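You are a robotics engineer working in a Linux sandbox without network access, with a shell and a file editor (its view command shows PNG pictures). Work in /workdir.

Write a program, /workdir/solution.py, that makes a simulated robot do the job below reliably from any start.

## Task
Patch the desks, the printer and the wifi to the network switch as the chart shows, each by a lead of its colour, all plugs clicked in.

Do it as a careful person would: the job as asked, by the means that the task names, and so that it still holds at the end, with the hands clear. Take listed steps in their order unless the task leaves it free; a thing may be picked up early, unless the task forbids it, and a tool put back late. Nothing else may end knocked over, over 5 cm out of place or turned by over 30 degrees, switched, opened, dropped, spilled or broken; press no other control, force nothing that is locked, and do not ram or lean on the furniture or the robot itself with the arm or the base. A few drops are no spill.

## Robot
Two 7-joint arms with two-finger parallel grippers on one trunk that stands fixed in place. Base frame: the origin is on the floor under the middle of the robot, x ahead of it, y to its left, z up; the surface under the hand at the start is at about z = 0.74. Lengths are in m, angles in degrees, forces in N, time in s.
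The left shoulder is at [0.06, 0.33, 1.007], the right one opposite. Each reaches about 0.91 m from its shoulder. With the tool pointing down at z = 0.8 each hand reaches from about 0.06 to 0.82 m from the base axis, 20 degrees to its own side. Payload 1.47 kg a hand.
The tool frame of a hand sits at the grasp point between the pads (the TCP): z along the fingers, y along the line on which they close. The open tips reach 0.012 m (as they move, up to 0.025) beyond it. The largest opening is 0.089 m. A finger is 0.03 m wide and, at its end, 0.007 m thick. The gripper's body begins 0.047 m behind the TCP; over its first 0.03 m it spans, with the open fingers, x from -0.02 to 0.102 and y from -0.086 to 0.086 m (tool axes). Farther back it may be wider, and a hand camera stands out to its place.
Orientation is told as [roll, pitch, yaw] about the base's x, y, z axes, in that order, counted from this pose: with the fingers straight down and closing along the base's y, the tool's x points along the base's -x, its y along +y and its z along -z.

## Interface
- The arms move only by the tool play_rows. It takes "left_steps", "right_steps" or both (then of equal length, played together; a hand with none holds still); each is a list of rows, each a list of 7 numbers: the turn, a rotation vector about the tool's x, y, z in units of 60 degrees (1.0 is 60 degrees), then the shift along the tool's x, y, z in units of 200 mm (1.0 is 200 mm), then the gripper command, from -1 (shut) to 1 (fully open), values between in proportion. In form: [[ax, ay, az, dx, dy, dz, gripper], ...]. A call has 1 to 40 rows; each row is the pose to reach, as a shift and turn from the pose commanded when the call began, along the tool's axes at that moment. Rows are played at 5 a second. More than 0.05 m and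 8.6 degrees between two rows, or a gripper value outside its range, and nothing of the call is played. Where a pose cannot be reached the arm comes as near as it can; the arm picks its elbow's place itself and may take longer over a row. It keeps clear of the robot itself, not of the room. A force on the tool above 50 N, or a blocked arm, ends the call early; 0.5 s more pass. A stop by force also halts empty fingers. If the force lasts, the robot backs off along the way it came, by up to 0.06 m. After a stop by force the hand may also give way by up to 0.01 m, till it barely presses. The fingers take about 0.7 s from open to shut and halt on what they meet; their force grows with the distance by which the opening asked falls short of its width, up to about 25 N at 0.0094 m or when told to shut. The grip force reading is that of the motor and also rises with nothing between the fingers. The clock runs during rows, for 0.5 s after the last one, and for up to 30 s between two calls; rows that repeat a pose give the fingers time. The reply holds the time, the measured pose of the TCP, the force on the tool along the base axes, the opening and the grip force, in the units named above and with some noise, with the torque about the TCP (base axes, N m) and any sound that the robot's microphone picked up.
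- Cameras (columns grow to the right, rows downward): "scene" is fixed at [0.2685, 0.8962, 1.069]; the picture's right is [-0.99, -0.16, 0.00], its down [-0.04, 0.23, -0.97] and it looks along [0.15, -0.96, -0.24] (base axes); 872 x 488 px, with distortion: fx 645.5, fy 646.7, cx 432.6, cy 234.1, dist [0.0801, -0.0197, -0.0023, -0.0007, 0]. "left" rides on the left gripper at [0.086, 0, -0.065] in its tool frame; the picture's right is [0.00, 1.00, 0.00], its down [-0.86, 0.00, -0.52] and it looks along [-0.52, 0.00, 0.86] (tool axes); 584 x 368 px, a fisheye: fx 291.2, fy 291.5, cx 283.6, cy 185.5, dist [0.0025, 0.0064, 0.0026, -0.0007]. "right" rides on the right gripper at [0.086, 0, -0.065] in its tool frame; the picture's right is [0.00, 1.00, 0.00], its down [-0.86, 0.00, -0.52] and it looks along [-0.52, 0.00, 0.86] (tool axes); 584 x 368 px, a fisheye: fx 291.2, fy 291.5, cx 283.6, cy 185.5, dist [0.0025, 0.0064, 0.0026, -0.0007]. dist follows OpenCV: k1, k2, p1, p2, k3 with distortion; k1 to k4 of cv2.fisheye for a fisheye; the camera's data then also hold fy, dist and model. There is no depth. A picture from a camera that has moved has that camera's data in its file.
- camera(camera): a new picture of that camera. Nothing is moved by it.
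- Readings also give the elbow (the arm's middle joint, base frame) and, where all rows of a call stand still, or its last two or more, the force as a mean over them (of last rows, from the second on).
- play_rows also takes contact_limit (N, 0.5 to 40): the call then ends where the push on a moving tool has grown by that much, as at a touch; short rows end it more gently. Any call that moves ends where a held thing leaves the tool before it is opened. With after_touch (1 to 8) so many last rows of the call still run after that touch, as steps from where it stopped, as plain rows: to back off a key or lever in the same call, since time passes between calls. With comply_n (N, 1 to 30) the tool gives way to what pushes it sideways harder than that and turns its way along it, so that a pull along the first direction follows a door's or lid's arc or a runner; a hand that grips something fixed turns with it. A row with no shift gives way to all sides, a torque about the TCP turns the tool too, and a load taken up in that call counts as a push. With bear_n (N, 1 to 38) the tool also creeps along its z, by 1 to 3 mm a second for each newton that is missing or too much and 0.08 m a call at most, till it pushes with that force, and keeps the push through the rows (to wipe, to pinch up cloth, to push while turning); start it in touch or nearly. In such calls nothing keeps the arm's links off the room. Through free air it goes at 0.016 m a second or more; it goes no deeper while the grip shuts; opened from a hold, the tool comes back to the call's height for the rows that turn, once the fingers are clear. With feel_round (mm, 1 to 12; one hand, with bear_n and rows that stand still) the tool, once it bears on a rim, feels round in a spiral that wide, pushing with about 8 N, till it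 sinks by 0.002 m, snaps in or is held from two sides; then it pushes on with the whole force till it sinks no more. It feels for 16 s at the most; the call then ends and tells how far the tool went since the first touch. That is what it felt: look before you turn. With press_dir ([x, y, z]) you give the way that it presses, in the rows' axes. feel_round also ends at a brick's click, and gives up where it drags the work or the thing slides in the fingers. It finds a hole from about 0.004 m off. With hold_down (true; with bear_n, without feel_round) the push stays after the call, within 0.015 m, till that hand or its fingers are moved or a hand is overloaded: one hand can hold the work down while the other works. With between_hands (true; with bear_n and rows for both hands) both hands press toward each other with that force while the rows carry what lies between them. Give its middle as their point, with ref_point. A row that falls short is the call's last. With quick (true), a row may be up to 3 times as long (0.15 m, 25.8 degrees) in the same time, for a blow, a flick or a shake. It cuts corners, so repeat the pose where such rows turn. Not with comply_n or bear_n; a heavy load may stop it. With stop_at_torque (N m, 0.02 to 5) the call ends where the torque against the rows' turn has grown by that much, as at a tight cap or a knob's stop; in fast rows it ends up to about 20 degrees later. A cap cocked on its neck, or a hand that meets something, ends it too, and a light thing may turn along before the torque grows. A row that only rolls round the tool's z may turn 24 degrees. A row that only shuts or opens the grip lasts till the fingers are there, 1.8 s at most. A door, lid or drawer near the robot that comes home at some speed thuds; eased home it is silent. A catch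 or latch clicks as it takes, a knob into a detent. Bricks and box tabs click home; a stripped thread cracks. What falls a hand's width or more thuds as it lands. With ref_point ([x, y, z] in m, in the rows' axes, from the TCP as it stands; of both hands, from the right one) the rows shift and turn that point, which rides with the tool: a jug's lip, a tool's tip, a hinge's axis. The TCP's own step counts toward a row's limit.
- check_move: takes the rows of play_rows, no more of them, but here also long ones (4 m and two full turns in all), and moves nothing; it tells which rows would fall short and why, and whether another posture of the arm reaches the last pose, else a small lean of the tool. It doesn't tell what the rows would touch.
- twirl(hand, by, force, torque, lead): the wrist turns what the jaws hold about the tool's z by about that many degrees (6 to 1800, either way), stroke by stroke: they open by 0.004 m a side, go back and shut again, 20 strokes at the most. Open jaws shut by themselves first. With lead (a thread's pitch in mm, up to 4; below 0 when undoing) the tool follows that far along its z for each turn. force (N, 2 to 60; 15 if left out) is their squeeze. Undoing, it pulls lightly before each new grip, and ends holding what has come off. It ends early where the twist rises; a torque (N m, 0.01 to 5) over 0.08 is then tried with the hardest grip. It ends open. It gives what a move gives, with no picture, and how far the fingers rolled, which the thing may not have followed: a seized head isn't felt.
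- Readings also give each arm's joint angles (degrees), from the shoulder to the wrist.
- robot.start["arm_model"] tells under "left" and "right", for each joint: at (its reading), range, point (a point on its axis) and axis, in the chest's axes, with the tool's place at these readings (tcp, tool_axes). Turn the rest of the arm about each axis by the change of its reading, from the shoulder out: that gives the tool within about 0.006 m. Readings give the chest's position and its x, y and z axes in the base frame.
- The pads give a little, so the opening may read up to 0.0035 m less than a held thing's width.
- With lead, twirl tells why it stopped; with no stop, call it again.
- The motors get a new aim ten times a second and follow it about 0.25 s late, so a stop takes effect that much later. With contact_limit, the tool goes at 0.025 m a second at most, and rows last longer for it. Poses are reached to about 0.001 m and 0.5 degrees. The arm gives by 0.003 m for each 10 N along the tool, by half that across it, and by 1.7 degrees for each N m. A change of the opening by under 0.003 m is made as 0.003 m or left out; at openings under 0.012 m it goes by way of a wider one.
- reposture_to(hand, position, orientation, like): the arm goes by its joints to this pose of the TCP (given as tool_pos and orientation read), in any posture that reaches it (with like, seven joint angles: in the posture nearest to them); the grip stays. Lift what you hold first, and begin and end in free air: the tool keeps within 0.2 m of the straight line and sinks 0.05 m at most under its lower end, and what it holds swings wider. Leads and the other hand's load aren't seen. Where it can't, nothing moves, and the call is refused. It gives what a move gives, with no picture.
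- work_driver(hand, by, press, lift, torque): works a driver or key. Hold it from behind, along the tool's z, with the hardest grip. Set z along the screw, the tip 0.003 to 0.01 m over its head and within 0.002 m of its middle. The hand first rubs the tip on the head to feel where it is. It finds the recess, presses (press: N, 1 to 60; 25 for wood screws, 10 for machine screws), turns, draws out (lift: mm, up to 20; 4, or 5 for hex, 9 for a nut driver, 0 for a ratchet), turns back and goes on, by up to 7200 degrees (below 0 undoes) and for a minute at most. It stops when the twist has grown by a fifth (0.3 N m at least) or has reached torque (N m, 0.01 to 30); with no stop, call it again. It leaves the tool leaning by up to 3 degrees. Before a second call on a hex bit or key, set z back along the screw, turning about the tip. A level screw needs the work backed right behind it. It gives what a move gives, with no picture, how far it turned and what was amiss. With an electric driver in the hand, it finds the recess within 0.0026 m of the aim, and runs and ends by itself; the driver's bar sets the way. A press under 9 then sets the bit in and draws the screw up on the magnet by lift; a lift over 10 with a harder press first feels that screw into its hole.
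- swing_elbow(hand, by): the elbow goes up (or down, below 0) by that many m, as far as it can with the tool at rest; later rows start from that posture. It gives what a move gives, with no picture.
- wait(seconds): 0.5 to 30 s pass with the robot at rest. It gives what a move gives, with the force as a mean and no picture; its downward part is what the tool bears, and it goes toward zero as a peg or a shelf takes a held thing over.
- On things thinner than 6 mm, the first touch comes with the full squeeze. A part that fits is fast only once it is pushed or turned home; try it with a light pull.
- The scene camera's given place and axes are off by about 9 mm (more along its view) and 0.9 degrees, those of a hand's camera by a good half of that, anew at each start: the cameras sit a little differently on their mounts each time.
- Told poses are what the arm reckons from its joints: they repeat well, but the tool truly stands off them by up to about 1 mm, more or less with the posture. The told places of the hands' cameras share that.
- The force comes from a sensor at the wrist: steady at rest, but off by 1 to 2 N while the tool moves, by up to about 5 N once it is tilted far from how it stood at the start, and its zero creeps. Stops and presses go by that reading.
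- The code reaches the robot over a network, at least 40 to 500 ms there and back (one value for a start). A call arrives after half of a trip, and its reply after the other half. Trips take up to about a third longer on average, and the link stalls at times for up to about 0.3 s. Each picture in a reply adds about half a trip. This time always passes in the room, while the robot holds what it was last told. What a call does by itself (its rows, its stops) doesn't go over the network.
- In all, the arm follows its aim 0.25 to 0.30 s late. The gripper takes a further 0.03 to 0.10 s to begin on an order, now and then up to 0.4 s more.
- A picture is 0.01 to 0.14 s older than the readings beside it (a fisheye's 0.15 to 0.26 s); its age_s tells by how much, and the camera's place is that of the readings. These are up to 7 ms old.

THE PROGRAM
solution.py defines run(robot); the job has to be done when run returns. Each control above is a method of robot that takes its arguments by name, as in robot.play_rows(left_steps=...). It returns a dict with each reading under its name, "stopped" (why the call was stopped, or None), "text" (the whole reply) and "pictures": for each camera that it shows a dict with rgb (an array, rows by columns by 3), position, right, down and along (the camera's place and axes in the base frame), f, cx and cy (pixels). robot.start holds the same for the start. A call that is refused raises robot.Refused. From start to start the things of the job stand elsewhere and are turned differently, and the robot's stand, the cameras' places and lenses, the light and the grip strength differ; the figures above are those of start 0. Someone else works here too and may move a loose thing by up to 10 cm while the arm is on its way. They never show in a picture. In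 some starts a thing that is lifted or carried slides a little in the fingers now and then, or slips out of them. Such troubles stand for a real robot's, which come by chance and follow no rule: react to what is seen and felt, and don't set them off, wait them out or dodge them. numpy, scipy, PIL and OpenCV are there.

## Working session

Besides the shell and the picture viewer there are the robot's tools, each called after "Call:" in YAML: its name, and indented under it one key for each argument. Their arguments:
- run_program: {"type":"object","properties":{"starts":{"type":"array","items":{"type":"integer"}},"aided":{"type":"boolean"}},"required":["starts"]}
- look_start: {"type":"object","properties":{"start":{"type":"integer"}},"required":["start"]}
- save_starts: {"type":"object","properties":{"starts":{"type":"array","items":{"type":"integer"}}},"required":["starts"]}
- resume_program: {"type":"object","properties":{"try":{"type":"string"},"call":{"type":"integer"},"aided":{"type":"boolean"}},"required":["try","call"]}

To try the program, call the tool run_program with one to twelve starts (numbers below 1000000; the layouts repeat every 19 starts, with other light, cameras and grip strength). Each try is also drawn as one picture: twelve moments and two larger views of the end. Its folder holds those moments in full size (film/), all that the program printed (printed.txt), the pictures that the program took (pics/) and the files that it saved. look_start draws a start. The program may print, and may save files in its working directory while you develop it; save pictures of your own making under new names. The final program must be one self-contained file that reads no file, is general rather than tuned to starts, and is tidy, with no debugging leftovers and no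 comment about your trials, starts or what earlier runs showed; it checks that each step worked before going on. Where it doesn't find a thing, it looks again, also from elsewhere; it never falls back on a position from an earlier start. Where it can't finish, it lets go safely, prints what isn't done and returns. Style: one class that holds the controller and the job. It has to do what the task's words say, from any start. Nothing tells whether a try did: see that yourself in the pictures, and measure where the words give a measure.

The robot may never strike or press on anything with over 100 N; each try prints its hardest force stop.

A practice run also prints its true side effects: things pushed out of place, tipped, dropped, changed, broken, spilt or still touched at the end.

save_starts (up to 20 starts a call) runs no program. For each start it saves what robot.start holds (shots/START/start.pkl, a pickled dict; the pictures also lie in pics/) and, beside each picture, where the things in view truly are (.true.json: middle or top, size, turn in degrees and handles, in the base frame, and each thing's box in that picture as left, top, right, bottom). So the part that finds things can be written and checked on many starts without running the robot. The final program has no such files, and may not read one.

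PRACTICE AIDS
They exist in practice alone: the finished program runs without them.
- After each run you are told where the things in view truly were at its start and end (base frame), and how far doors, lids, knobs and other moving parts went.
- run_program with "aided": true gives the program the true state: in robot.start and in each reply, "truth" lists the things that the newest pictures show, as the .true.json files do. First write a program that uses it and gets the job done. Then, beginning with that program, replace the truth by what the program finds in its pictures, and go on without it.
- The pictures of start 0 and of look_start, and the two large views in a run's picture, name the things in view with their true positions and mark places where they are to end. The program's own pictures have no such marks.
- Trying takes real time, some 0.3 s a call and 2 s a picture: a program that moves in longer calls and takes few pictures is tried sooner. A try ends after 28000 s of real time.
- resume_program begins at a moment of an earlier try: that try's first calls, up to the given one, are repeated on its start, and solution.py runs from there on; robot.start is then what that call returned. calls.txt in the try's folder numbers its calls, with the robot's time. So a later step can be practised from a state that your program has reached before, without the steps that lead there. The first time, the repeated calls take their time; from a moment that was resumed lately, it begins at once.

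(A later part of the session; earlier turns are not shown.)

```bash
cd /workdir && wc -l src/*.py solution.py && cat tmp/exp4.py && cat build.sh
```

```text
   261 src/a_head.py
    60 src/b_chart.py
   368 src/c_leads.py
    95 src/d_plan.py
   720 src/e_job.py
   106 src/z_dev.py
  1647 solution.py
  3257 total

class Exp(Dev):
    def tr(s, tag, hand):
        L = s.robot.r.camera(camera='scene'); T = L.get('truth') or []
        T = T['things'] if isinstance(T, dict) else T
        m = s.measured(hand); R = Rotation.from_euler('z', s.ch + m[5] - s.y0, degrees=True).as_matrix()
        P = [t for t in T if t['name'] == COLOURS[s.col] + ' plug' and all(np.linalg.norm(np.array(t['centre']) - o) > 0.008 for o in s.others)]
        print('TR', tag, f'h={(m[2]-0.7645)*1000:.0f}', *[f"| {np.round(((np.array(t['centre']) - [*m[:2], 0.74]) @ R) * 1000).astype(int).tolist()} t{t.get('tilt')}" for t in P])
    def patch(s):
        done = []
        for rep in range(5):
            bench = s.survey(0); leads = s.find_leads(bench); s.rank(bench, leads)
            if rep:
                l = min((l for l in leads if l.colour == s.col), key=lambda l: np.linalg.norm(l.cord - s.in_hand, axis=1).min(), default=None)
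                if l:
                    R = Rotation.from_euler('z', st[2], degrees=True).as_matrix()[:2, :2]; done.append(l.bend)
                    print('LANDED', *[f"{np.round((p.pose[:2] - st[:2]) @ R * 1000).astype(int).tolist()} z{(p.pose[2]-0.74)*1000:.0f} h{wrap(p.pose[5]-st[2]):.0f} |" for p in l.plugs.values()], 'pickup', l.pickup and round(l.pickup.cost, 2))
            if rep == 4: break
            opts = []
            for l in leads:
                if l.colour > 1 or any(np.linalg.norm(l.bend - d) < 0.02 for d in done) or sum(underneath(bench, l.cord, o.cord) for o in leads if o is not l) > 0.3: continue
                if pl := s.plan_relay(bench, l): opts.append((pl.cost + 0.5 * l.colour, len(opts), l, pl))
            if not opts: break
            _, _, lead, plan = min(opts); s.col = lead.colour; st = plan.stage; hand = plan.hold.hand
            s.others = [p.pose[:3] for l in leads if l is not lead for p in l.plugs.values()]
            s.ch = heading_of(np.mean([p.pose[:2] for p in lead.plugs.values()], axis=0) - lead.bend); s.y0 = plan.hold.pose[5]
            print('RELAY', COLOURS[lead.colour], hand, 'k', plan.hold.index - len(lead.cord) / 2, 'tangent', round((s.y0 - s.ch + 90) % 180 - 90), 'stage', st, 'cost', round(plan.cost, 2))
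            s.marks.append(plan.route); s.flush()
            if s.approach(hand, plan.hold.pose, 0.014) and 0.002 < s.take(hand, plan.hold.pose) < 0.007:
                s.tr('held', hand)
                route = plan.route[:2] + [at_height(plan.route[2], z) for z in (0.90, 0.96)] + plan.route[2:]
                for k, q in enumerate(route):
                    ok = s.carry({hand: [q]})
                    if k: s.tr(f'{k}' + ('' if ok else 'STOP'), hand)
                s.put_down(hand)
            else: s.let_go(hand, 0.014); s.in_hand = plan.hold.pose[:2]
Dev = Exp
#!/bin/bash
# ./build.sh [final]
cd /workdir
cat src/[a-y]_*.py > tmp/final.py
if [ "$1" = final ]; then cp tmp/final.py solution.py; else cat tmp/final.py src/z_dev.py > solution.py; fi
cat tmp/final.py src/z_dev.py > tmp/dev.py
python3 -m py_compile solution.py && wc -l solution.py
```

```bash
cd /workdir && cat src/d_plan.py
```

```text
# ---------------------------------------------------------------- room for the hands

def stretch(hand, pose):
    """How far the wrist is from the shoulder with a hand at a pose."""
    axis = tool_axes(*pose[3:])[:, 2]
    offset = pose[:3] - WRIST * axis - SHOULDER * [1, SIDE[hand], 1]
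    return np.hypot(offset @ axis, np.linalg.norm(np.cross(offset, axis)) - WRIST_CRANK)


def reaches(hand, pose):
    """Whether a hand can stand at a pose, clear of both shoulders.

    A hand that is turned inward of its arm makes the elbow swing out, on the right toward the file rack.
    """
    own, other = (pose[:2] - SHOULDER[:2] * [1, side] for side in (SIDE[hand], -SIDE[hand]))
    least = max(28 - 90 * np.hypot(*own), {"left": -12, "right": 6}[hand])
    return (stretch(hand, pose) < REACH and min(np.hypot(*own), np.hypot(*other)) > 0.23 and SIDE[hand] * pose[1] > -0.25
            and least < SIDE[hand] * (pose[5] - heading_of(own)) < 300)


@functools.cache
def gripper_points():
    """Points all over the fingers, their links, the gripper's body, its camera and the wrist, in the tool frame."""
    blocks = (((-0.015, 0.015), 0.025, (-0.018, TIP_LENGTH)), ((-0.02, 0.02), 0.05, (-0.04, -0.03)),
              ((-0.022, 0.022), 0.066, (-0.06, -0.042)), ((-0.035, 0.035), 0.053, (-0.2, -0.047)),
              ((-0.055, 0.0), 0.04, (-0.2, -0.083)), ((0.035, 0.115), 0.025, (-0.12, -0.045)),
              ((-0.05, 0.05), 0.05, (-WRIST - 0.05, -WRIST)))
    return np.vstack([lattice(np.linspace(*x, 5), np.linspace(-y, y, 7), np.linspace(*z, 2)) for x, y, z in blocks])


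def gripper_at(pose):
    return pose[:3] + gripper_points() @ tool_axes(*pose[3:]).T


def hand_balls(hand, pose):
    """The middles and radii of balls that cover the fingers, the camera, the gripper and the forearm."""
    local = np.array([[0, 0, 0], [0.09, 0, -0.08], *[[0, 0, -back] for back in np.linspace(0.06, WRIST + 0.02, 6)]])
    middles = pose[:3] + local @ tool_axes(*pose[3:]).T
    forearm = np.outer([0.05, 0.1, 0.15, 0.2], direction(heading_of(SHOULDER * [1, SIDE[hand], 1] - middles[-1])))
    return np.vstack([middles, middles[-1] + forearm]), np.repeat([0.03, 0.035, 0.058], [1, 1, 10])


def hands_apart(hand, pose, other_pose, margin=0.01):
    """Whether a hand can come down to a pose beside the other one, each on its own side."""
    others, other_radii = hand_balls(OTHER[hand], other_pose)
    middles, radii = hand_balls(hand, pose)
    lifts = np.linspace(0, max(TRAVEL_Z - pose[2], 0), 4)[:, None, None, None] * UP
    gaps = np.linalg.norm(middles[:, None] + lifts - others, axis=-1) - radii[:, None] - other_radii
    return gaps.min() > margin and SIDE[hand] * (pose[1] - other_pose[1]) > 0.02


def leaning(pose, grasp, angle):
    """A pose with the hand of this grasp leaning toward its own side."""
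    return np.array([*pose[:3], SIDE[grasp.hand] * (angle if grasp.flip else -angle), *pose[4:]])


def without(bench, plugs):
    """The bench with these plugs and their halves of the cord taken off it."""
    kept = np.ones(bench.filled.shape[:2], np.uint8)
    for plug in plugs:
        cells = plan_cells(bench, np.vstack([plug.pose[:2] + 0.01 * direction(plug.pose[5])[:2], plug.cord]))
        cv2.polylines(kept, [cells], False, 0, 6)
        cv2.polylines(kept, [cells[:2]], False, 0, 10)
    return SimpleNamespace(**{**vars(bench), "filled": bench.filled * kept[..., None]})


def clutter(bench, pose, opening, core):
    """The volume of leads, in cubic mm, in the way of fingers that come down round a core this wide."""
    spots = lattice(np.linspace(-0.016, 0.016, 17), np.arange(core / 2 + 0.003, opening / 2 + 0.013, 0.002),
                    np.arange(0.004, 0.05, 0.004))
    spots = spots[(spots[:, 1] < opening / 2 + 0.0075) | (spots[:, 2] > 0.014)]
    axes = np.array([direction(pose[5]), direction(pose[5] + 90), UP])
    return 16 * filled_at(bench, pose[:3] - TIP_LENGTH * UP + np.vstack([spots, spots * [1, -1, 1]]) @ axes).sum()


def room_plan(bench, height=1.0):
    """For each place, the distance to the nearest lead under some height."""
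    return distances(bench, cv2.blur(bench.filled[:, :, :round(height / bench.cell[2])].max(2), (2, 2)) > 0.4)


def cramp(bench, room, poses):
    """How cramped plugs would lie at these x, y and headings, from 0 to 1."""
    forward = np.stack([np.cos(np.radians(poses[..., 2])), np.sin(np.radians(poses[..., 2]))], -1)
    along = poses[..., None, :2] + np.array([-0.025, -0.01, 0.005, 0.02])[:, None] * forward[..., None, :]
    return np.clip(1 - np.minimum(plan_at(bench, room, along), plan_at(bench, bench.off_arcs, along)) / 0.035, 0, 1).mean(-1)


def arc_outline(ports):
    """The corners of the blunt V in which a patched lead hangs between two ports, the left one first."""
    left, right = (port[:2] for port in ports)
    sag = np.sqrt(max((CORD_LENGTH / 2 - 0.015) ** 2 - np.sum((left - right) ** 2) / 4, 0))
    apex = (left + right) / 2 - [0.042 + sag, 0]
    return np.array([left, left - [0.064, 0], apex + [0, 0.016], apex - [0, 0.016], right - [0.064, 0], right])
```

Call:
run_program:
  starts: [0,3,5,8,11,17]
  aided: true

```text
start 0: the program ran to its end; ended at 406 s after 236 calls; force stops 0; side effects: none; picture: runs/022_start0/film.png
truly, at the start (base frame, m): blue patch lead middle [0.292, 0.064, 0.743]; blue plug middle [0.411, 0.107, 0.746], turned -79.0 degrees; blue plug middle [0.419, 0.068, 0.746], turned -79.0 degrees; blue patch lead middle [0.31, -0.146, 0.743]; blue plug middle [0.432, -0.162, 0.746], turned -107.0 degrees; blue plug middle [0.434, -0.178, 0.746], turned -100.0 degrees; blue patch lead middle [0.338, 0.355, 0.743]; blue plug middle [0.463, 0.361, 0.746], turned -94.0 degrees; blue plug middle [0.463, 0.343, 0.746], turned -88.0 degrees; green patch lead middle [0.34, 0.0, 0.748]; green plug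 middle [0.457, -0.039, 0.747], turned 77.0 degrees; green plug middle [0.435, -0.078, 0.746], turned 45.0 degrees; green patch lead middle [0.399, 0.152, 0.743]; green plug middle [0.524, 0.135, 0.746], turned -104.0 degrees; green plug middle [0.514, 0.096, 0.746], turned -104.0 degrees; green patch lead middle [0.463, -0.289, 0.743]
truly, at the end (base frame, m): blue patch lead middle [0.292, 0.064, 0.743]; blue plug middle [0.413, 0.095, 0.746], turned -84.0 degrees; blue plug middle [0.416, 0.079, 0.746], turned -73.0 degrees; blue patch lead middle [0.309, -0.159, 0.744]; blue plug middle [0.439, -0.141, 0.746], turned -83.0 degrees; blue plug middle [0.356, -0.045, 0.746], turned -19.0 degrees; blue patch lead middle [0.338, 0.355, 0.743]; blue plug middle [0.463, 0.361, 0.746], turned -94.0 degrees; blue plug middle [0.463, 0.343, 0.746], turned -88.0 degrees; green patch lead middle [0.325, -0.024, 0.749]; green plug middle [0.458, -0.038, 0.746], turned 95.0 degrees; green plug middle [0.432, 0.054, 0.746], turned 113.0 degrees; green patch lead middle [0.338, 0.168, 0.746]; green plug middle [0.465, 0.204, 0.748], turned -82.0 degrees; green plug middle [0.459, 0.128, 0.746], turned -91.0 degrees; green patch lead middle [0.332, -0.203, 0.748]
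END steps=4 seated=0 t=406.1 real=895 cpu=42

start 3: the program ran to its end; ended at 389 s after 241 calls; force stops 0; side effects: none; picture: runs/022_start3/film.png
truly, at the start (base frame, m): blue patch lead middle [0.462, 0.081, 0.743]; blue plug middle [0.585, 0.116, 0.746], turned -83.0 degrees; blue plug middle [0.589, 0.077, 0.746], turned -80.0 degrees; blue patch lead middle [0.463, -0.17, 0.743]; blue plug middle [0.587, -0.141, 0.746], turned -86.0 degrees; blue plug middle [0.59, -0.181, 0.746], turned -86.0 degrees; blue patch lead middle [0.387, 0.311, 0.743]; blue plug middle [0.493, 0.382, 0.746], turned -65.0 degrees; blue plug middle [0.51, 0.345, 0.746], turned -65.0 degrees; green patch lead middle [0.442, -0.04, 0.744]; green plug middle [0.562, -0.061, 0.746], turned -110.0 degrees; green plug middle [0.56, -0.098, 0.746], turned -110.0 degrees; green patch lead middle [0.459, 0.185, 0.743]; green plug middle [0.586, 0.195, 0.746], turned -95.0 degrees; green plug middle [0.582, 0.155, 0.746], turned -93.0 degrees; green patch lead middle [0.528, -0.219, 0.743]
truly, at the end (base frame, m): blue patch lead middle [0.419, 0.125, 0.745]; blue plug middle [0.547, 0.139, 0.746], turned 99.0 degrees; blue plug middle [0.516, 0.054, 0.746], turned 50.0 degrees; blue patch lead middle [0.363, -0.229, 0.743]; blue plug middle [0.394, -0.11, 0.746], turned -21.0 degrees; blue plug middle [0.423, -0.114, 0.746], turned -23.0 degrees; blue patch lead middle [0.401, -0.13, 0.754]; blue plug middle [0.478, -0.225, 0.746], turned -143.0 degrees; blue plug middle [0.518, -0.177, 0.747], turned -110.0 degrees; green patch lead middle [0.441, -0.034, 0.744]; green plug middle [0.563, -0.061, 0.746], turned -111.0 degrees; green plug middle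 [0.557, -0.085, 0.746], turned -106.0 degrees; green patch lead middle [0.459, 0.185, 0.743]; green plug middle [0.586, 0.195, 0.746], turned -95.0 degrees; green plug middle [0.582, 0.155, 0.746], turned -93.0 degrees; green patch lead middle [0.456, 0.004, 0.751]
END steps=4 seated=0 t=388.6 real=892 cpu=43

start 5: the program ran to its end; ended at 342 s after 213 calls; force stops 0; side effects: none; picture: runs/022_start5/film.png
truly, at the start (base frame, m): blue patch lead middle [0.444, 0.12, 0.744]; blue plug middle [0.566, 0.164, 0.746], turned -79.0 degrees; blue plug middle [0.568, 0.125, 0.746], turned -78.0 degrees; blue patch lead middle [0.447, -0.102, 0.743]; blue plug middle [0.572, -0.078, 0.746], turned -88.0 degrees; blue plug middle [0.573, -0.118, 0.746], turned -88.0 degrees; blue patch lead middle [0.394, 0.454, 0.743]; blue plug middle [0.507, 0.397, 0.746], turned -125.0 degrees; blue plug middle [0.484, 0.364, 0.746], turned -126.0 degrees; green patch lead middle [0.458, -0.006, 0.743]; green plug middle [0.584, 0.007, 0.746], turned -94.0 degrees; green plug middle [0.582, -0.033, 0.746], turned -94.0 degrees; green patch lead middle [0.442, 0.235, 0.743]; green plug middle [0.569, 0.242, 0.746], turned -96.0 degrees; green plug middle [0.565, 0.202, 0.746], turned -96.0 degrees; green patch lead middle [0.503, -0.204, 0.743]
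truly, at the end (base frame, m): blue patch lead middle [0.446, 0.118, 0.744]; blue plug middle [0.567, 0.163, 0.746], turned -75.0 degrees; blue plug middle [0.568, 0.134, 0.746], turned -72.0 degrees; blue patch lead middle [0.434, -0.1, 0.743]; blue plug middle [0.56, -0.074, 0.746], turned -85.0 degrees; blue plug middle [0.531, -0.157, 0.746], turned -138.0 degrees; blue patch lead middle [0.437, -0.017, 0.748]; blue plug middle [0.559, 0.008, 0.747], turned -75.0 degrees; blue plug middle [0.52, 0.081, 0.748], turned -41.0 degrees; green patch lead middle [0.393, -0.001, 0.743]; green plug middle [0.517, 0.008, 0.747], turned 104.0 degrees; green plug middle [0.516, 0.029, 0.747], turned 94.0 degrees; green patch lead middle [0.443, 0.235, 0.743]; green plug middle [0.571, 0.242, 0.746], turned -96.0 degrees; green plug middle [0.565, 0.202, 0.746], turned -95.0 degrees; green patch lead middle [0.503, -0.204, 0.743]
END steps=4 seated=0 t=342.4 real=718 cpu=41

start 8: the program ran to its end; ended at 370 s after 213 calls; force stops 0; side effects: none; picture: runs/022_start8/film.png
truly, at the start (base frame, m): blue patch lead middle [0.291, 0.147, 0.743]; blue plug middle [0.415, 0.181, 0.746], turned -83.0 degrees; blue plug middle [0.416, 0.126, 0.746], turned -90.0 degrees; blue patch lead middle [0.449, -0.272, 0.743]; blue plug middle [0.553, -0.199, 0.746], turned -64.0 degrees; blue plug middle [0.57, -0.235, 0.746], turned -64.0 degrees; blue patch lead middle [0.377, 0.349, 0.743]; blue plug middle [0.486, 0.414, 0.746], turned -68.0 degrees; blue plug middle [0.501, 0.377, 0.746], turned -68.0 degrees; green patch lead middle [0.311, 0.017, 0.747]; green plug middle [0.435, -0.017, 0.747], turned -114.0 degrees; green plug middle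 [0.414, -0.056, 0.747], turned -116.0 degrees; green patch lead middle [0.365, 0.128, 0.744]; green plug middle [0.488, 0.161, 0.746], turned -81.0 degrees; green plug middle [0.491, 0.122, 0.746], turned -85.0 degrees; green patch lead middle [0.307, -0.151, 0.743]
truly, at the end (base frame, m): blue patch lead middle [0.291, 0.147, 0.743]; blue plug middle [0.415, 0.181, 0.746], turned -83.0 degrees; blue plug middle [0.416, 0.126, 0.746], turned -89.0 degrees; blue patch lead middle [0.348, -0.004, 0.753]; blue plug middle [0.474, -0.026, 0.751], turned 85.0 degrees; blue plug middle [0.454, -0.053, 0.746], turned 55.0 degrees; blue patch lead middle [0.37, -0.086, 0.744]; blue plug middle [0.483, -0.127, 0.746], turned -119.0 degrees; blue plug middle [0.494, -0.109, 0.747], turned -93.0 degrees; green patch lead middle [0.311, 0.021, 0.747]; green plug middle [0.434, -0.016, 0.747], turned -115.0 degrees; green plug middle [0.406, -0.064, 0.747], turned -122.0 degrees; green patch lead middle [0.365, 0.128, 0.744]; green plug middle [0.488, 0.161, 0.746], turned -81.0 degrees; green plug middle [0.491, 0.122, 0.746], turned -85.0 degrees; green patch lead middle [0.299, -0.182, 0.746]
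END steps=4 seated=0 t=370.4 real=799 cpu=42

start 11: the program ran to its end; ended at 381 s after 238 calls; force stops 0; side effects: none; picture: runs/022_start11/film.png
truly, at the start (base frame, m): blue patch lead middle [0.292, 0.146, 0.743]; blue plug middle [0.414, 0.113, 0.746], turned -114.0 degrees; blue plug middle [0.397, 0.076, 0.746], turned -114.0 degrees; blue patch lead middle [0.427, -0.24, 0.745]; blue plug middle [0.552, -0.242, 0.746], turned -101.0 degrees; blue plug middle [0.544, -0.281, 0.746], turned -101.0 degrees; blue patch lead middle [0.458, 0.434, 0.743]; blue plug middle [0.578, 0.395, 0.746], turned -117.0 degrees; blue plug middle [0.561, 0.36, 0.746], turned -117.0 degrees; green patch lead middle [0.303, -0.081, 0.743]; green plug middle [0.43, -0.062, 0.746], turned -88.0 degrees; green plug middle [0.428, -0.102, 0.746], turned -92.0 degrees; green patch lead middle [0.316, 0.211, 0.743]; green plug middle [0.443, 0.198, 0.746], turned -105.0 degrees; green plug middle [0.432, 0.159, 0.746], turned -105.0 degrees; green patch lead middle [0.356, -0.175, 0.743]
truly, at the end (base frame, m): blue patch lead middle [0.338, 0.129, 0.743]; blue plug middle [0.463, 0.13, 0.746], turned -100.0 degrees; blue plug middle [0.462, 0.097, 0.746], turned -90.0 degrees; blue patch lead middle [0.327, -0.119, 0.746]; blue plug middle [0.461, -0.055, 0.746], turned -84.0 degrees; blue plug middle [0.431, -0.224, 0.746], turned -117.0 degrees; blue patch lead middle [0.458, 0.434, 0.743]; blue plug middle [0.578, 0.395, 0.746], turned -117.0 degrees; blue plug middle [0.561, 0.36, 0.746], turned -117.0 degrees; green patch lead middle [0.323, -0.058, 0.743]; green plug middle [0.451, -0.023, 0.746], turned -84.0 degrees; green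 plug middle [0.442, -0.116, 0.746], turned -107.0 degrees; green patch lead middle [0.348, 0.23, 0.752]; green plug middle [0.471, 0.205, 0.749], turned -108.0 degrees; green plug middle [0.423, 0.175, 0.747], turned -161.0 degrees; green patch lead middle [0.367, -0.176, 0.743]
END steps=4 seated=0 t=381.3 real=814 cpu=42

start 17: the program ran to its end; ended at 498 s after 238 calls; force stops 0; side effects: none; picture: runs/022_start17/film.png
truly, at the start (base frame, m): blue patch lead middle [0.427, 0.137, 0.743]; blue plug middle [0.554, 0.145, 0.746], turned -95.0 degrees; blue plug middle [0.55, 0.105, 0.746], turned -95.0 degrees; blue patch lead middle [0.46, -0.111, 0.744]; blue plug middle [0.587, -0.093, 0.746], turned -89.0 degrees; blue plug middle [0.584, -0.132, 0.746], turned -92.0 degrees; blue patch lead middle [0.416, 0.455, 0.743]; blue plug middle [0.532, 0.404, 0.746], turned -123.0 degrees; blue plug middle [0.51, 0.37, 0.746], turned -123.0 degrees; green patch lead middle [0.494, -0.006, 0.743]; green plug middle [0.621, -0.003, 0.746], turned -98.0 degrees; green plug middle [0.616, -0.043, 0.746], turned -98.0 degrees; green patch lead middle [0.501, 0.178, 0.743]; green plug middle [0.62, 0.193, 0.746], turned -78.0 degrees; green plug middle [0.628, 0.154, 0.746], turned -79.0 degrees; green patch lead middle [0.461, -0.166, 0.744]
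truly, at the end (base frame, m): blue patch lead middle [0.429, 0.287, 0.743]; blue plug middle [0.488, 0.178, 0.746], turned -161.0 degrees; blue plug middle [0.458, 0.162, 0.746], turned -159.0 degrees; blue patch lead middle [0.46, -0.112, 0.744]; blue plug middle [0.587, -0.093, 0.746], turned -88.0 degrees; blue plug middle [0.584, -0.132, 0.746], turned -92.0 degrees; blue patch lead middle [0.486, 0.046, 0.752]; blue plug middle [0.612, 0.023, 0.746], turned 87.0 degrees; blue plug middle [0.592, 0.134, 0.746], turned 128.0 degrees; green patch lead middle [0.458, -0.046, 0.743]; green plug middle [0.448, 0.067, 0.75], turned 35.0 degrees; green plug middle [0.598, -0.071, 0.746], turned -88.0 degrees; green patch lead middle [0.485, 0.053, 0.752]; green plug middle [0.596, 0.049, 0.747], turned -71.0 degrees; green plug middle [0.605, 0.126, 0.747], turned -50.0 degrees; green patch lead middle [0.461, -0.166, 0.744]
END steps=4 seated=0 t=498.0 real=1085 cpu=41
```

```bash
cd /workdir && cat src/e_job.py | sed -n 1,380p
```

```text
# ---------------------------------------------------------------- the controller and the job

class Patcher:
    """Moves the two arms and patches the leads.

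    A tool pose is x, y, z, roll, pitch and yaw; its yaw counts on past half a turn.
    """

    def __init__(self, robot):
        self.robot, self.reply, self.sounds = robot, robot.start, ""
        self.pose = {hand: np.zeros(6) for hand in HANDS}
        self.pose = {hand: self.measured(hand) for hand in HANDS}
        self.opening = dict.fromkeys(HANDS, LOOK_OPENING)
        self.mounts = {hand: np.zeros(6) for hand in HANDS}
        self.boxes, self.middle, self.labels, self.jobs = {}, None, {}, []
        self.tried = []         # places of earlier grasps that did not patch a lead
        self.in_hand = None     # where the lead that is being worked on was last laid

    # ------------------------------------------------------------ moving

    def measured(self, hand):
        pose = np.array([*self.reply[f"{hand}_tool_pos"], *self.reply[f"{hand}_orientation"]], float)
        pose[5] = self.pose[hand][5] + wrap(pose[5] - self.pose[hand][5])
        return pose

    def force(self, hand):
        return np.array(self.reply[f"{hand}_ft_force"], float)

    def width(self, hand):
        return self.reply[f"{hand}_opening"]

    def row(self, hand, pose):
        axes = tool_axes(*self.pose[hand][3:])
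        turn = Rotation.from_matrix(axes.T @ tool_axes(*pose[3:])).as_rotvec(degrees=True)
        shift = axes.T @ (pose[:3] - self.pose[hand][:3])
        return [*map(float, turn / 60), *map(float, shift / 0.2), 2 * self.opening[hand] / FULL_OPENING - 1]

    def move(self, routes, step=0.045, hold=1, pressing=False, **limits):
        """Take the hands through their poses in straight lines; false if they were stopped or fell short.

        Unless a hand is pressing, and so stands off its aim, its pose is then read anew.
        """
        stops = np.array([[self.pose[hand], *route, *route[-1:] * (max(map(len, routes.values())) - len(route))]
                          for hand, route in routes.items()]).swapaxes(0, 1)
        path = []
        for start, end in itertools.pairwise(stops):
            count = np.linalg.norm((end - start).reshape(-1, 2, 3), axis=-1) / [step, min(600 * step, 8)]
            path += list(np.linspace(start, end, int(np.ceil(max(count.max(), 1))) + 1)[1:])
        path = np.array(path + path[-1:] * hold)
        self.sounds = ""
        for first in range(0, len(path), 20):
            parts = dict(zip(routes, path[first:first + 20].swapaxes(0, 1)))
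            self.reply = self.robot.play_rows(
                **{f"{hand}_steps": [self.row(hand, pose) for pose in part] for hand, part in parts.items()}, **limits)
            self.sounds += " ".join(line for line in self.reply["text"].splitlines() if "heard" in line)
            for hand, part in parts.items():
                self.pose[hand] = part[-1]
            stopped = self.reply["stopped"] or "out of reach" in self.reply["text"]
            if stopped:
                break
        if stopped or not pressing:
            self.pose.update({hand: self.measured(hand) for hand in routes})
        return not stopped

    def go(self, hand, *route, **options):
        return self.move({hand: route}, **options)

    def travel(self, poses, **options):
        """Take the hands through free air, over the file rack if it is in the way; after a stop, up."""
        lines = {hand: np.linspace(self.pose[hand], pose, 16) for hand, pose in poses.items()}
        blocked = [k for k, pose in enumerate(lines.get("right", [])) if self.middle is not None and self.in_rack(pose)]
        stops = [max(blocked[0] - 1, 0), min(blocked[-1] + 1, 15)] if blocked else []
        routes = {hand: [*(at_height(pose, PARKING_Z) if hand == "right" else pose for pose in line[stops]), line[-1]]
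                  for hand, line in lines.items()}
        arrived = self.move(routes, **options)
        if self.reply["stopped"]:
            self.move({hand: [self.pose[hand] + [0, 0, 0.05, 0, 0, 0]] for hand in poses}, step=0.01)
        elbow = self.reply["right_elbow"]
        if self.middle is not None and elbow[1] < self.middle[1] + RACK[1, 1] + 0.05 and elbow[2] < PARKING_Z + 0.1:
            with contextlib.suppress(self.robot.Refused):
                self.reply = self.robot.swing_elbow(hand="right", by=0.15)
        return arrived

    def grip(self, hand, opening):
        self.opening[hand] = opening
        self.go(hand, self.pose[hand], hold=0, pressing=True)

    def holding(self, hand):
        return self.opening[hand] == 0 and self.width(hand) > 0.002

    def carry(self, routes):
        """Move gently among the leads; if something catches, go a little back and give false."""
        for poses in zip(*routes.values()):
            starts = dict(self.pose)
            if not self.move({hand: [pose] for hand, pose in zip(routes, poses)}, step=0.02, hold=0, contact_limit=4):
                backs = {hand: starts[hand] - self.pose[hand] for hand in routes}
                self.move({hand: [self.pose[hand] + back * 0.02 / max(np.linalg.norm(back[:3]), 0.02)]
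                           for hand, back in backs.items()}, step=0.01, hold=0)
                return False
        return True

    def rise(self, hand):
        """Take the empty hand up out of the leads, trying to each side if a cord clings to it."""
        for aside in (0, 90, -90, 180):
            if self.carry({hand: [at_height(self.pose[hand], max(self.pose[hand][2], CARRY_Z))]}):
                return
            pose = self.pose[hand] + [*(0.02 * direction(aside)), 0, 0, 0]
            if self.gripper_clear(pose):
                self.carry({hand: [pose]})

    def lower(self, hand, pose):
        """Go gently down to a pose, or till something is touched and then a little back."""
        if not self.go(hand, pose, step=0.004, hold=0, contact_limit=3):
            self.go(hand, self.pose[hand] + [0, 0, 0.0008, 0, 0, 0], hold=0)

    def parking(self, hand):
        return np.array([0.36, SIDE[hand] * 0.42, PARKING_Z, 0, 0, SIDE[hand] * 60])

    def park(self):
        """Take both hands aside and raise the elbows, which creep outward as the arms work."""
        self.move({hand: [at_height(self.pose[hand], max(self.pose[hand][2], TRAVEL_Z))] for hand in HANDS}, hold=0)
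        if not any(self.travel({hand: self.parking(hand) for hand in HANDS}) for _ in range(3)):
            return
        for hand in HANDS:
            if np.abs(np.array(self.reply[f"{hand}_joint angles"])[[2, 4]]).max() > 15:
                pose = [*map(float, self.parking(hand))]
                with contextlib.suppress(self.robot.Refused):
                    self.reply = self.robot.reposture_to(hand=hand, position=pose[:3], orientation=pose[3:], like=ELBOW_UP)
                self.pose[hand] = self.measured(hand)

    def in_rack(self, pose):
        points = gripper_at(pose) - self.middle
        return np.all((points > RACK[0]) & (points < RACK[1]), axis=1).any()

    def gripper_clear(self, pose, margin=0.003):
        """Whether the gripper keeps off the boxes and the file rack at a pose."""
        return not (self.in_rack(pose) or any(inside_box(box, gripper_at(pose), margin).any() for box in self.boxes.values()))

    def can_stand(self, hand, pose):
        """Whether a hand can go to a pose, beside the other one if that is holding a plug."""
        return (reaches(hand, pose) and self.gripper_clear(pose)
                and (not self.holding(OTHER[hand]) or hands_apart(hand, pose, self.pose[OTHER[hand]])))

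    # ------------------------------------------------------------ looking

    def look(self, hand):
        view = make_view(self.robot.camera(camera=hand)["pictures"][hand], self.mounts[hand])
        view.hand, view.opening = hand, self.width(hand)
        return view

    def look_at_leads(self, hand):
        return add_layers(self.look(hand), self.boxes, self.middle, self.measured(hand))

    def camera_pose(self, centre, pitch, yaw=0.0):
        """The tool pose that puts the hand's camera at a place."""
        return np.array([*(centre - tool_axes(0, pitch, yaw) @ CAMERA_IN_TOOL), 0, pitch, yaw])

    def find_boxes(self):
        """Find the panel and the switch, calibrate the cameras on them and note their labels."""
        for back, aside in ((0, 0), (0.06, 0.08), (0.06, -0.08), (0.12, 0)):
            self.move({hand: [[0.42 - back, 0.04 + aside + SIDE[hand] * 0.16, 0.96, 0, -30, 0]] for hand in HANDS}, hold=2)
            views = [self.look(hand) for hand in HANDS]
            matches, boxes = zip(*[find_box(view, BOX_OF[view.hand]) for view in views])
            if matches[0] < 0.7 or matches[1] < 0.4 or boxes[0][1] - boxes[1][1] < 0.9 * BOX_SIZE[1]:
                continue
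            boxes = dict(zip(HANDS, boxes))
            for distance, pitch, yaw in ((0.20, -30, 0), (0.19, -25, 22), (0.19, -25, -15), (0.19, -5, 0)):
                sight = tool_axes(0, pitch - 20, yaw)[:, 2]
                self.move({hand: [self.camera_pose(boxes[hand][:3] - distance * sight, pitch, yaw)] for hand in HANDS}, hold=2)
                views += [self.look(hand) for hand in HANDS]
                if len(views) == 4:
                    boxes = {view.hand: find_box(view, BOX_OF[view.hand])[1] for view in views[2:]}
            boxes, mounts, agreed = calibrate(views, {BOX_OF[hand]: boxes[hand] for hand in HANDS}, self.mounts)
            if min(agreed.values()) >= 2 * PORTS:
                self.boxes, self.mounts = boxes, mounts
                self.middle = (boxes["panel"][:3] + boxes["switch"][:3]) / 2 - PORT_HEIGHT * UP
                for hand, kind in BOX_OF.items():
                    close = [remount(view, mounts[hand]) for view in views[2:] if view.hand == hand]
                    self.labels[kind] = port_labels(close, boxes[kind], kind)
                return True
        return False

    def find_jobs(self):
        """Read the chart behind the boxes until two pictures agree."""
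        readings = []
        for hand, aside, height, pitch in (("left", 0, 0.35, -54), ("left", 0.03, 0.34, -58), ("left", -0.03, 0.37, -50),
                                           ("right", 0, 0.35, -54), ("right", -0.03, 0.34, -58), ("right", 0.03, 0.37, -50)):
            self.travel({OTHER[hand]: self.parking(OTHER[hand])})
            self.travel({hand: np.array([*(self.middle + [-0.10, aside, height]), 0, pitch, 0])}, hold=2)
            jobs = read_chart(self.look(hand), self.middle, self.labels)
            if jobs and jobs in readings:
                self.jobs = jobs
                break
            readings.append(jobs)
        return bool(self.jobs)

    def map_from(self, views):
        arcs = [self.arc(job) for job in self.jobs if len(job.seated) == 2]
        return map_bench(views, self.middle, arcs)

    def survey(self, attempt):
        """Map the leads from ten places over the bench, which shift from one attempt to the next."""
        shift = 0.02 * min(attempt, 1) * direction(135 * attempt) - [0.01, 0.01, 0] * np.sign([attempt] * 3)
        self.opening = dict.fromkeys(HANDS, LOOK_OPENING)
        self.park()
        views = []
        for x, y, pitch in ((-0.07, 0.35, 13), (-0.20, 0.25, -6), (-0.13, 0.13, 20), (-0.34, 0.13, 6), (-0.29, 0.31, 10)):
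            poses = {}
            for hand in HANDS:
                for nearer in np.arange(0, 0.3, 0.01):
                    centre = self.middle + (shift + [x - nearer, y + nearer / 4, 0.29]) * [1, SIDE[hand], 1]
                    bearing = SIDE[hand] * heading_of(centre + [0.08, 0, 0] - SHOULDER * [1, SIDE[hand], 1])
                    poses[hand] = self.camera_pose(centre, pitch, SIDE[hand] * max(bearing + 12, 0))
                    if stretch(hand, poses[hand]) < REACH:
                        break
            self.travel(poses, hold=2)
            views += [self.look_at_leads(hand) for hand in HANDS]
        return self.map_from(views)

    def look_round(self, hand, pose):
        """Map the surroundings of a grasp with one hand's camera."""
        poses = [self.camera_pose(np.array([*(pose[:2] + 0.085 * direction(pose[5] + side)[:2]), TABLE_Z + 0.23]), 0, pose[5])
                 - [*(0.04 * direction(pose[5])), 0, 0, 0] for side in (0, 60, 120, 180, -120, -60)]
        poses = [at_height(pose, TRAVEL_Z), *filter(functools.partial(self.can_stand, hand), poses)]
        views = []
        for k in np.unique(np.linspace(0, len(poses) - 1, 4).round().astype(int)):
            self.travel({hand: poses[k]}, hold=2)
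            views.append(self.look_at_leads(hand))
        return self.map_from(views)

    def port(self, job, kind):
        return port_place(self.boxes[kind], job.ports[kind])

    def arc(self, job):
        return arc_outline([self.port(job, kind) for kind in self.boxes])

    def seated_pose(self, job, kind):
        heading = self.boxes[kind][3]
        return np.array([*(self.port(job, kind) - (NOSE_TIP - SEATED_DEPTH) * direction(heading)), 0, 0, heading])

    def seated_poses(self, colour):
        return [self.seated_pose(job, kind) for job in self.jobs if job.colour == colour for kind in job.seated]

    def check_seated(self, bench):
        """Reopen the ports that are seen to have lost their plugs."""
        for job in self.jobs:
            for kind in list(job.seated):
                body = self.seated_pose(job, kind)[:3] + lattice([-0.008, -0.004, 0.0], [-0.003, 0.003], [0.0])
                sights = [colours_at(view, body) for view in bench.views if len(steep_part(view, body))]
                shown = [colours.sum(-1).mean() for colours, seen in sights if seen.all()]
                if len(shown) >= 2 and np.median(shown) < 0.25:
                    job.seated.remove(kind)

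    def find_leads(self, bench):
        """The leads that are still to be patched; one that is seated at one end has its job."""
        leads = []
        for colour in range(len(COLOURS)):
            jobs = [job for job in self.jobs if job.colour == colour and len(job.seated) < 2]
            if not jobs:
                continue
            count = sum(2 - len(job.seated) for job in jobs)
            plugs = find_plugs(bench, colour, count, self.seated_poses(colour))
            anchors = [SimpleNamespace(colour=colour, pose=self.seated_pose(job, *job.seated), job=job) for job in jobs if job.seated]
            found = []
            for plug, other, sure in pair_plugs(bench, anchors + plugs, sum(plug.score > 0.5 for plug in plugs) == count):
                lead = make_lead(plug, other, sure)
                if hasattr(plug, "job"):
                    lead.job, lead.plugs = plug.job, {hand: other for hand in HANDS if BOX_OF[hand] not in plug.job.seated}
                if not hasattr(other, "job"):
                    found.append(lead)
            if len(found) < len(jobs) and not anchors and (guesses := find_stray(bench, colour, found)):
                found.append(make_lead(*guesses, False))
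            leads += found
        return leads

    # ------------------------------------------------------------ planning

    def ill_luck(self, pose):
        return 0.6 * sum(np.linalg.norm(pose[:2] - place) < 0.012 for place in self.tried)

    def stances(self, hand, place, heading, tilt=0):
        """The half turns and poses with which a hand can close on a thing lying along a heading."""
        for flip in (0, SIDE[hand] * 180):
            pose = np.array([*place, 0, tilt if flip else -tilt, wrap(heading) + flip])
            if self.can_stand(hand, pose):
                yield flip, pose

    def plan_grasp(self, bench, hand, plug, job, daring=1):
        """A hand's best grasp on a plug, or none if the fingers have no room."""
        tilt = 0 if stretch(hand, self.seated_pose(job, BOX_OF[hand]) + [0, 0, GRIP_HEIGHT, 0, 0, 0]) < REACH else FAR_TILT
        grasps = []
        for back, back_cost in ((0.0085, 0), (0.0045, 0.15), (0.0125, 0.1)):
            place = plug.pose[:3] - back * direction(plug.pose[5]) + GRIP_HEIGHT * UP
            for (flip, pose), (opening, opening_cost) in itertools.product(
                    self.stances(hand, place, plug.pose[5], tilt), ((0.028, 0), (0.023, 0.1), (0.019, 0.3))):
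                risk = clutter(bench, pose, opening, BODY[1]) / 150 + self.ill_luck(pose)
                if risk < daring:
                    grasps.append(SimpleNamespace(hand=hand, plug=plug, flip=flip, pose=pose, opening=opening, back=back, pitch=tilt,
                                                  cost=risk + back_cost + opening_cost + 0.4 * bool(flip)))
        return min(grasps, key=lambda grasp: grasp.cost, default=None)

    def plan_swing(self, first, second, bend):
        """The route that takes the first plug up and aside, its hand leaning out of the second one's way."""
        hand, side = first.hand, SIDE[first.hand]
        route = [at_height(first.pose, SWING_Z) + [*(0.012 * direction(heading_of(bend - first.pose[:2]))), 0, 0, 0]]
        coming = 0.8 * at_height(second.pose, TRAVEL_Z) + 0.2 * self.parking(second.hand)
        for angle in range(0, 91, 5):
            route.append(turned(route[0], bend, side * angle) - [0, 0, 0, 0, 0, 0.5 * side * angle])
            end = leaning(route[-1], first, LEAN)
            if not self.can_stand(hand, route[-1]):
                return None
            if (np.linalg.norm(end[:2] - second.pose[:2]) > SPREAD and self.can_stand(hand, end)
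                    and all(hands_apart(second.hand, pose, end, 0.035) for pose in (second.pose, coming))):
                return [route[0], route[len(route) // 2], end]
        return None

    def plan_pickup(self, bench, lead):
        """A grasp on each loose plug, and the first plug's swing."""
        job = self.job_for(lead)
        if lead.job:
            grasp = self.plan_grasp(bench, *next(iter(lead.plugs.items())), job)
            return grasp and SimpleNamespace(grasps=[grasp], swing=[], cost=grasp.cost)
        if not lead.sure or min(plan_at(bench, bench.off_arcs, plug.pose) for plug in lead.plugs.values()) < 0.01:
            return None
        plans = []
        for hand, plug in lead.plugs.items():
            other = lead.plugs[OTHER[hand]]
            first = self.plan_grasp(bench, hand, plug, job)
            second = first and self.plan_grasp(without(bench, [plug]), OTHER[hand], other, job)
            swing = second and self.plan_swing(first, second, lead.bend)
            if swing:
                cost = (first.cost + second.cost + 2 * np.linalg.norm((swing[-1] - swing[0])[:2])
                        + 2 * underneath(bench, plug.cord[:-8], other.cord[:-8]))
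                plans.append(SimpleNamespace(grasps=[first, second], swing=swing, cost=cost))
        return min(plans, key=lambda plan: plan.cost, default=None)

    def cord_holds(self, bench, colour, cord, indices):
        """The grasps on a cord at those of these points where it is seen on the table; among the patched leads they cost more."""
        heights = cord_heights(bench, cord)
        for k in indices:
            if np.isnan(heights[k]) or cord[k, 0] < bench.edge or plan_at(bench, bench.plans, cord[k])[colour] < 0.4:
                continue
            heading = heading_of(cord[k - 2] - cord[k + 2])
            bend = abs(wrap(heading_of(cord[k - 3] - cord[k]) - heading_of(cord[k] - cord[k + 3])))
            for hand, aside in itertools.product(HANDS, (0, 0.0025, -0.0025)):
                place = [*cord[k], max(heights[k] - 0.005, TABLE_Z - 0.001) + TIP_LENGTH] + aside * direction(heading + 90)
                for flip, pose in self.stances(hand, place, heading):
                    cost = (clutter(bench, pose, 0.014, 0.008) / 150 + self.ill_luck(pose) + bend / 60 + 40 * abs(aside)
                            + 0.3 * bool(flip) - 0.5 * SIDE[hand] * pose[1] + 60 * max(0.025 - plan_at(bench, bench.off_arcs, pose), 0))
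                    yield SimpleNamespace(hand=hand, pose=pose, opening=0.014, index=k, cost=cost)

    def can_follow(self, bench, hand, route):
        """Whether a hand can go along a route and down at its end, coming no nearer to the patched leads than it must."""
        off_arcs = plan_at(bench, bench.off_arcs + 0.001, np.linspace(route[:-1], route[1:], 6))
        return (off_arcs[off_arcs > 0].min(initial=1) >= min(off_arcs[0, 0], 0.015)
                and all(self.can_stand(hand, pose) for pose in [*route, at_height(route[-1], TABLE_Z + TIP_LENGTH)]))

    def plan_shift(self, bench, lead):
        """How to move one of a lead's plugs, by its cord, a little away from the other."""
        plans = []
        for taker, plug in lead.plugs.items():
            room = room_plan(without(bench, [plug]))
            for hold, angle in itertools.product(self.cord_holds(bench, plug.colour, plug.cord, range(3, 14, 2)), range(6, 31, 4)):
                lifted = at_height(hold.pose, hold.pose[2] + 0.025)
                route = [lifted, turned(lifted, lead.bend, SIDE[taker] * angle)]
                end = turned(plug.pose, lead.bend, SIDE[taker] * angle)
                gap = np.linalg.norm(end[:2] - lead.plugs[OTHER[taker]].pose[:2])
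                cost = hold.cost + 0.12 * hold.index + 3 * cramp(bench, room, end[[0, 1, 5]]) + 10 * abs(gap - 0.07)
                plans.append(SimpleNamespace(hold=hold, route=route, cost=cost))
        return next((plan for plan in sorted(plans, key=lambda plan: plan.cost) if self.can_follow(bench, plan.hold.hand, plan.route)), None)

    def stages(self):
        """Where two plugs can lie side by side, by x, y and heading, for both hands to take them; and how ill that suits."""
        stages, costs = [], []
        for x, y, heading in lattice(np.arange(-0.27, -0.07, 0.015), np.arange(-0.33, 0.33, 0.02), np.arange(-60, 61, 15)):
            middle = np.array([*(self.middle[:2] + [x, y]), TABLE_Z + TIP_LENGTH])
            flips = [min((abs(flip) for flip, _ in self.stances(hand, middle + [0.015, -SIDE[hand] * 0.015, 0], heading - SIDE[hand] * 10)),
```

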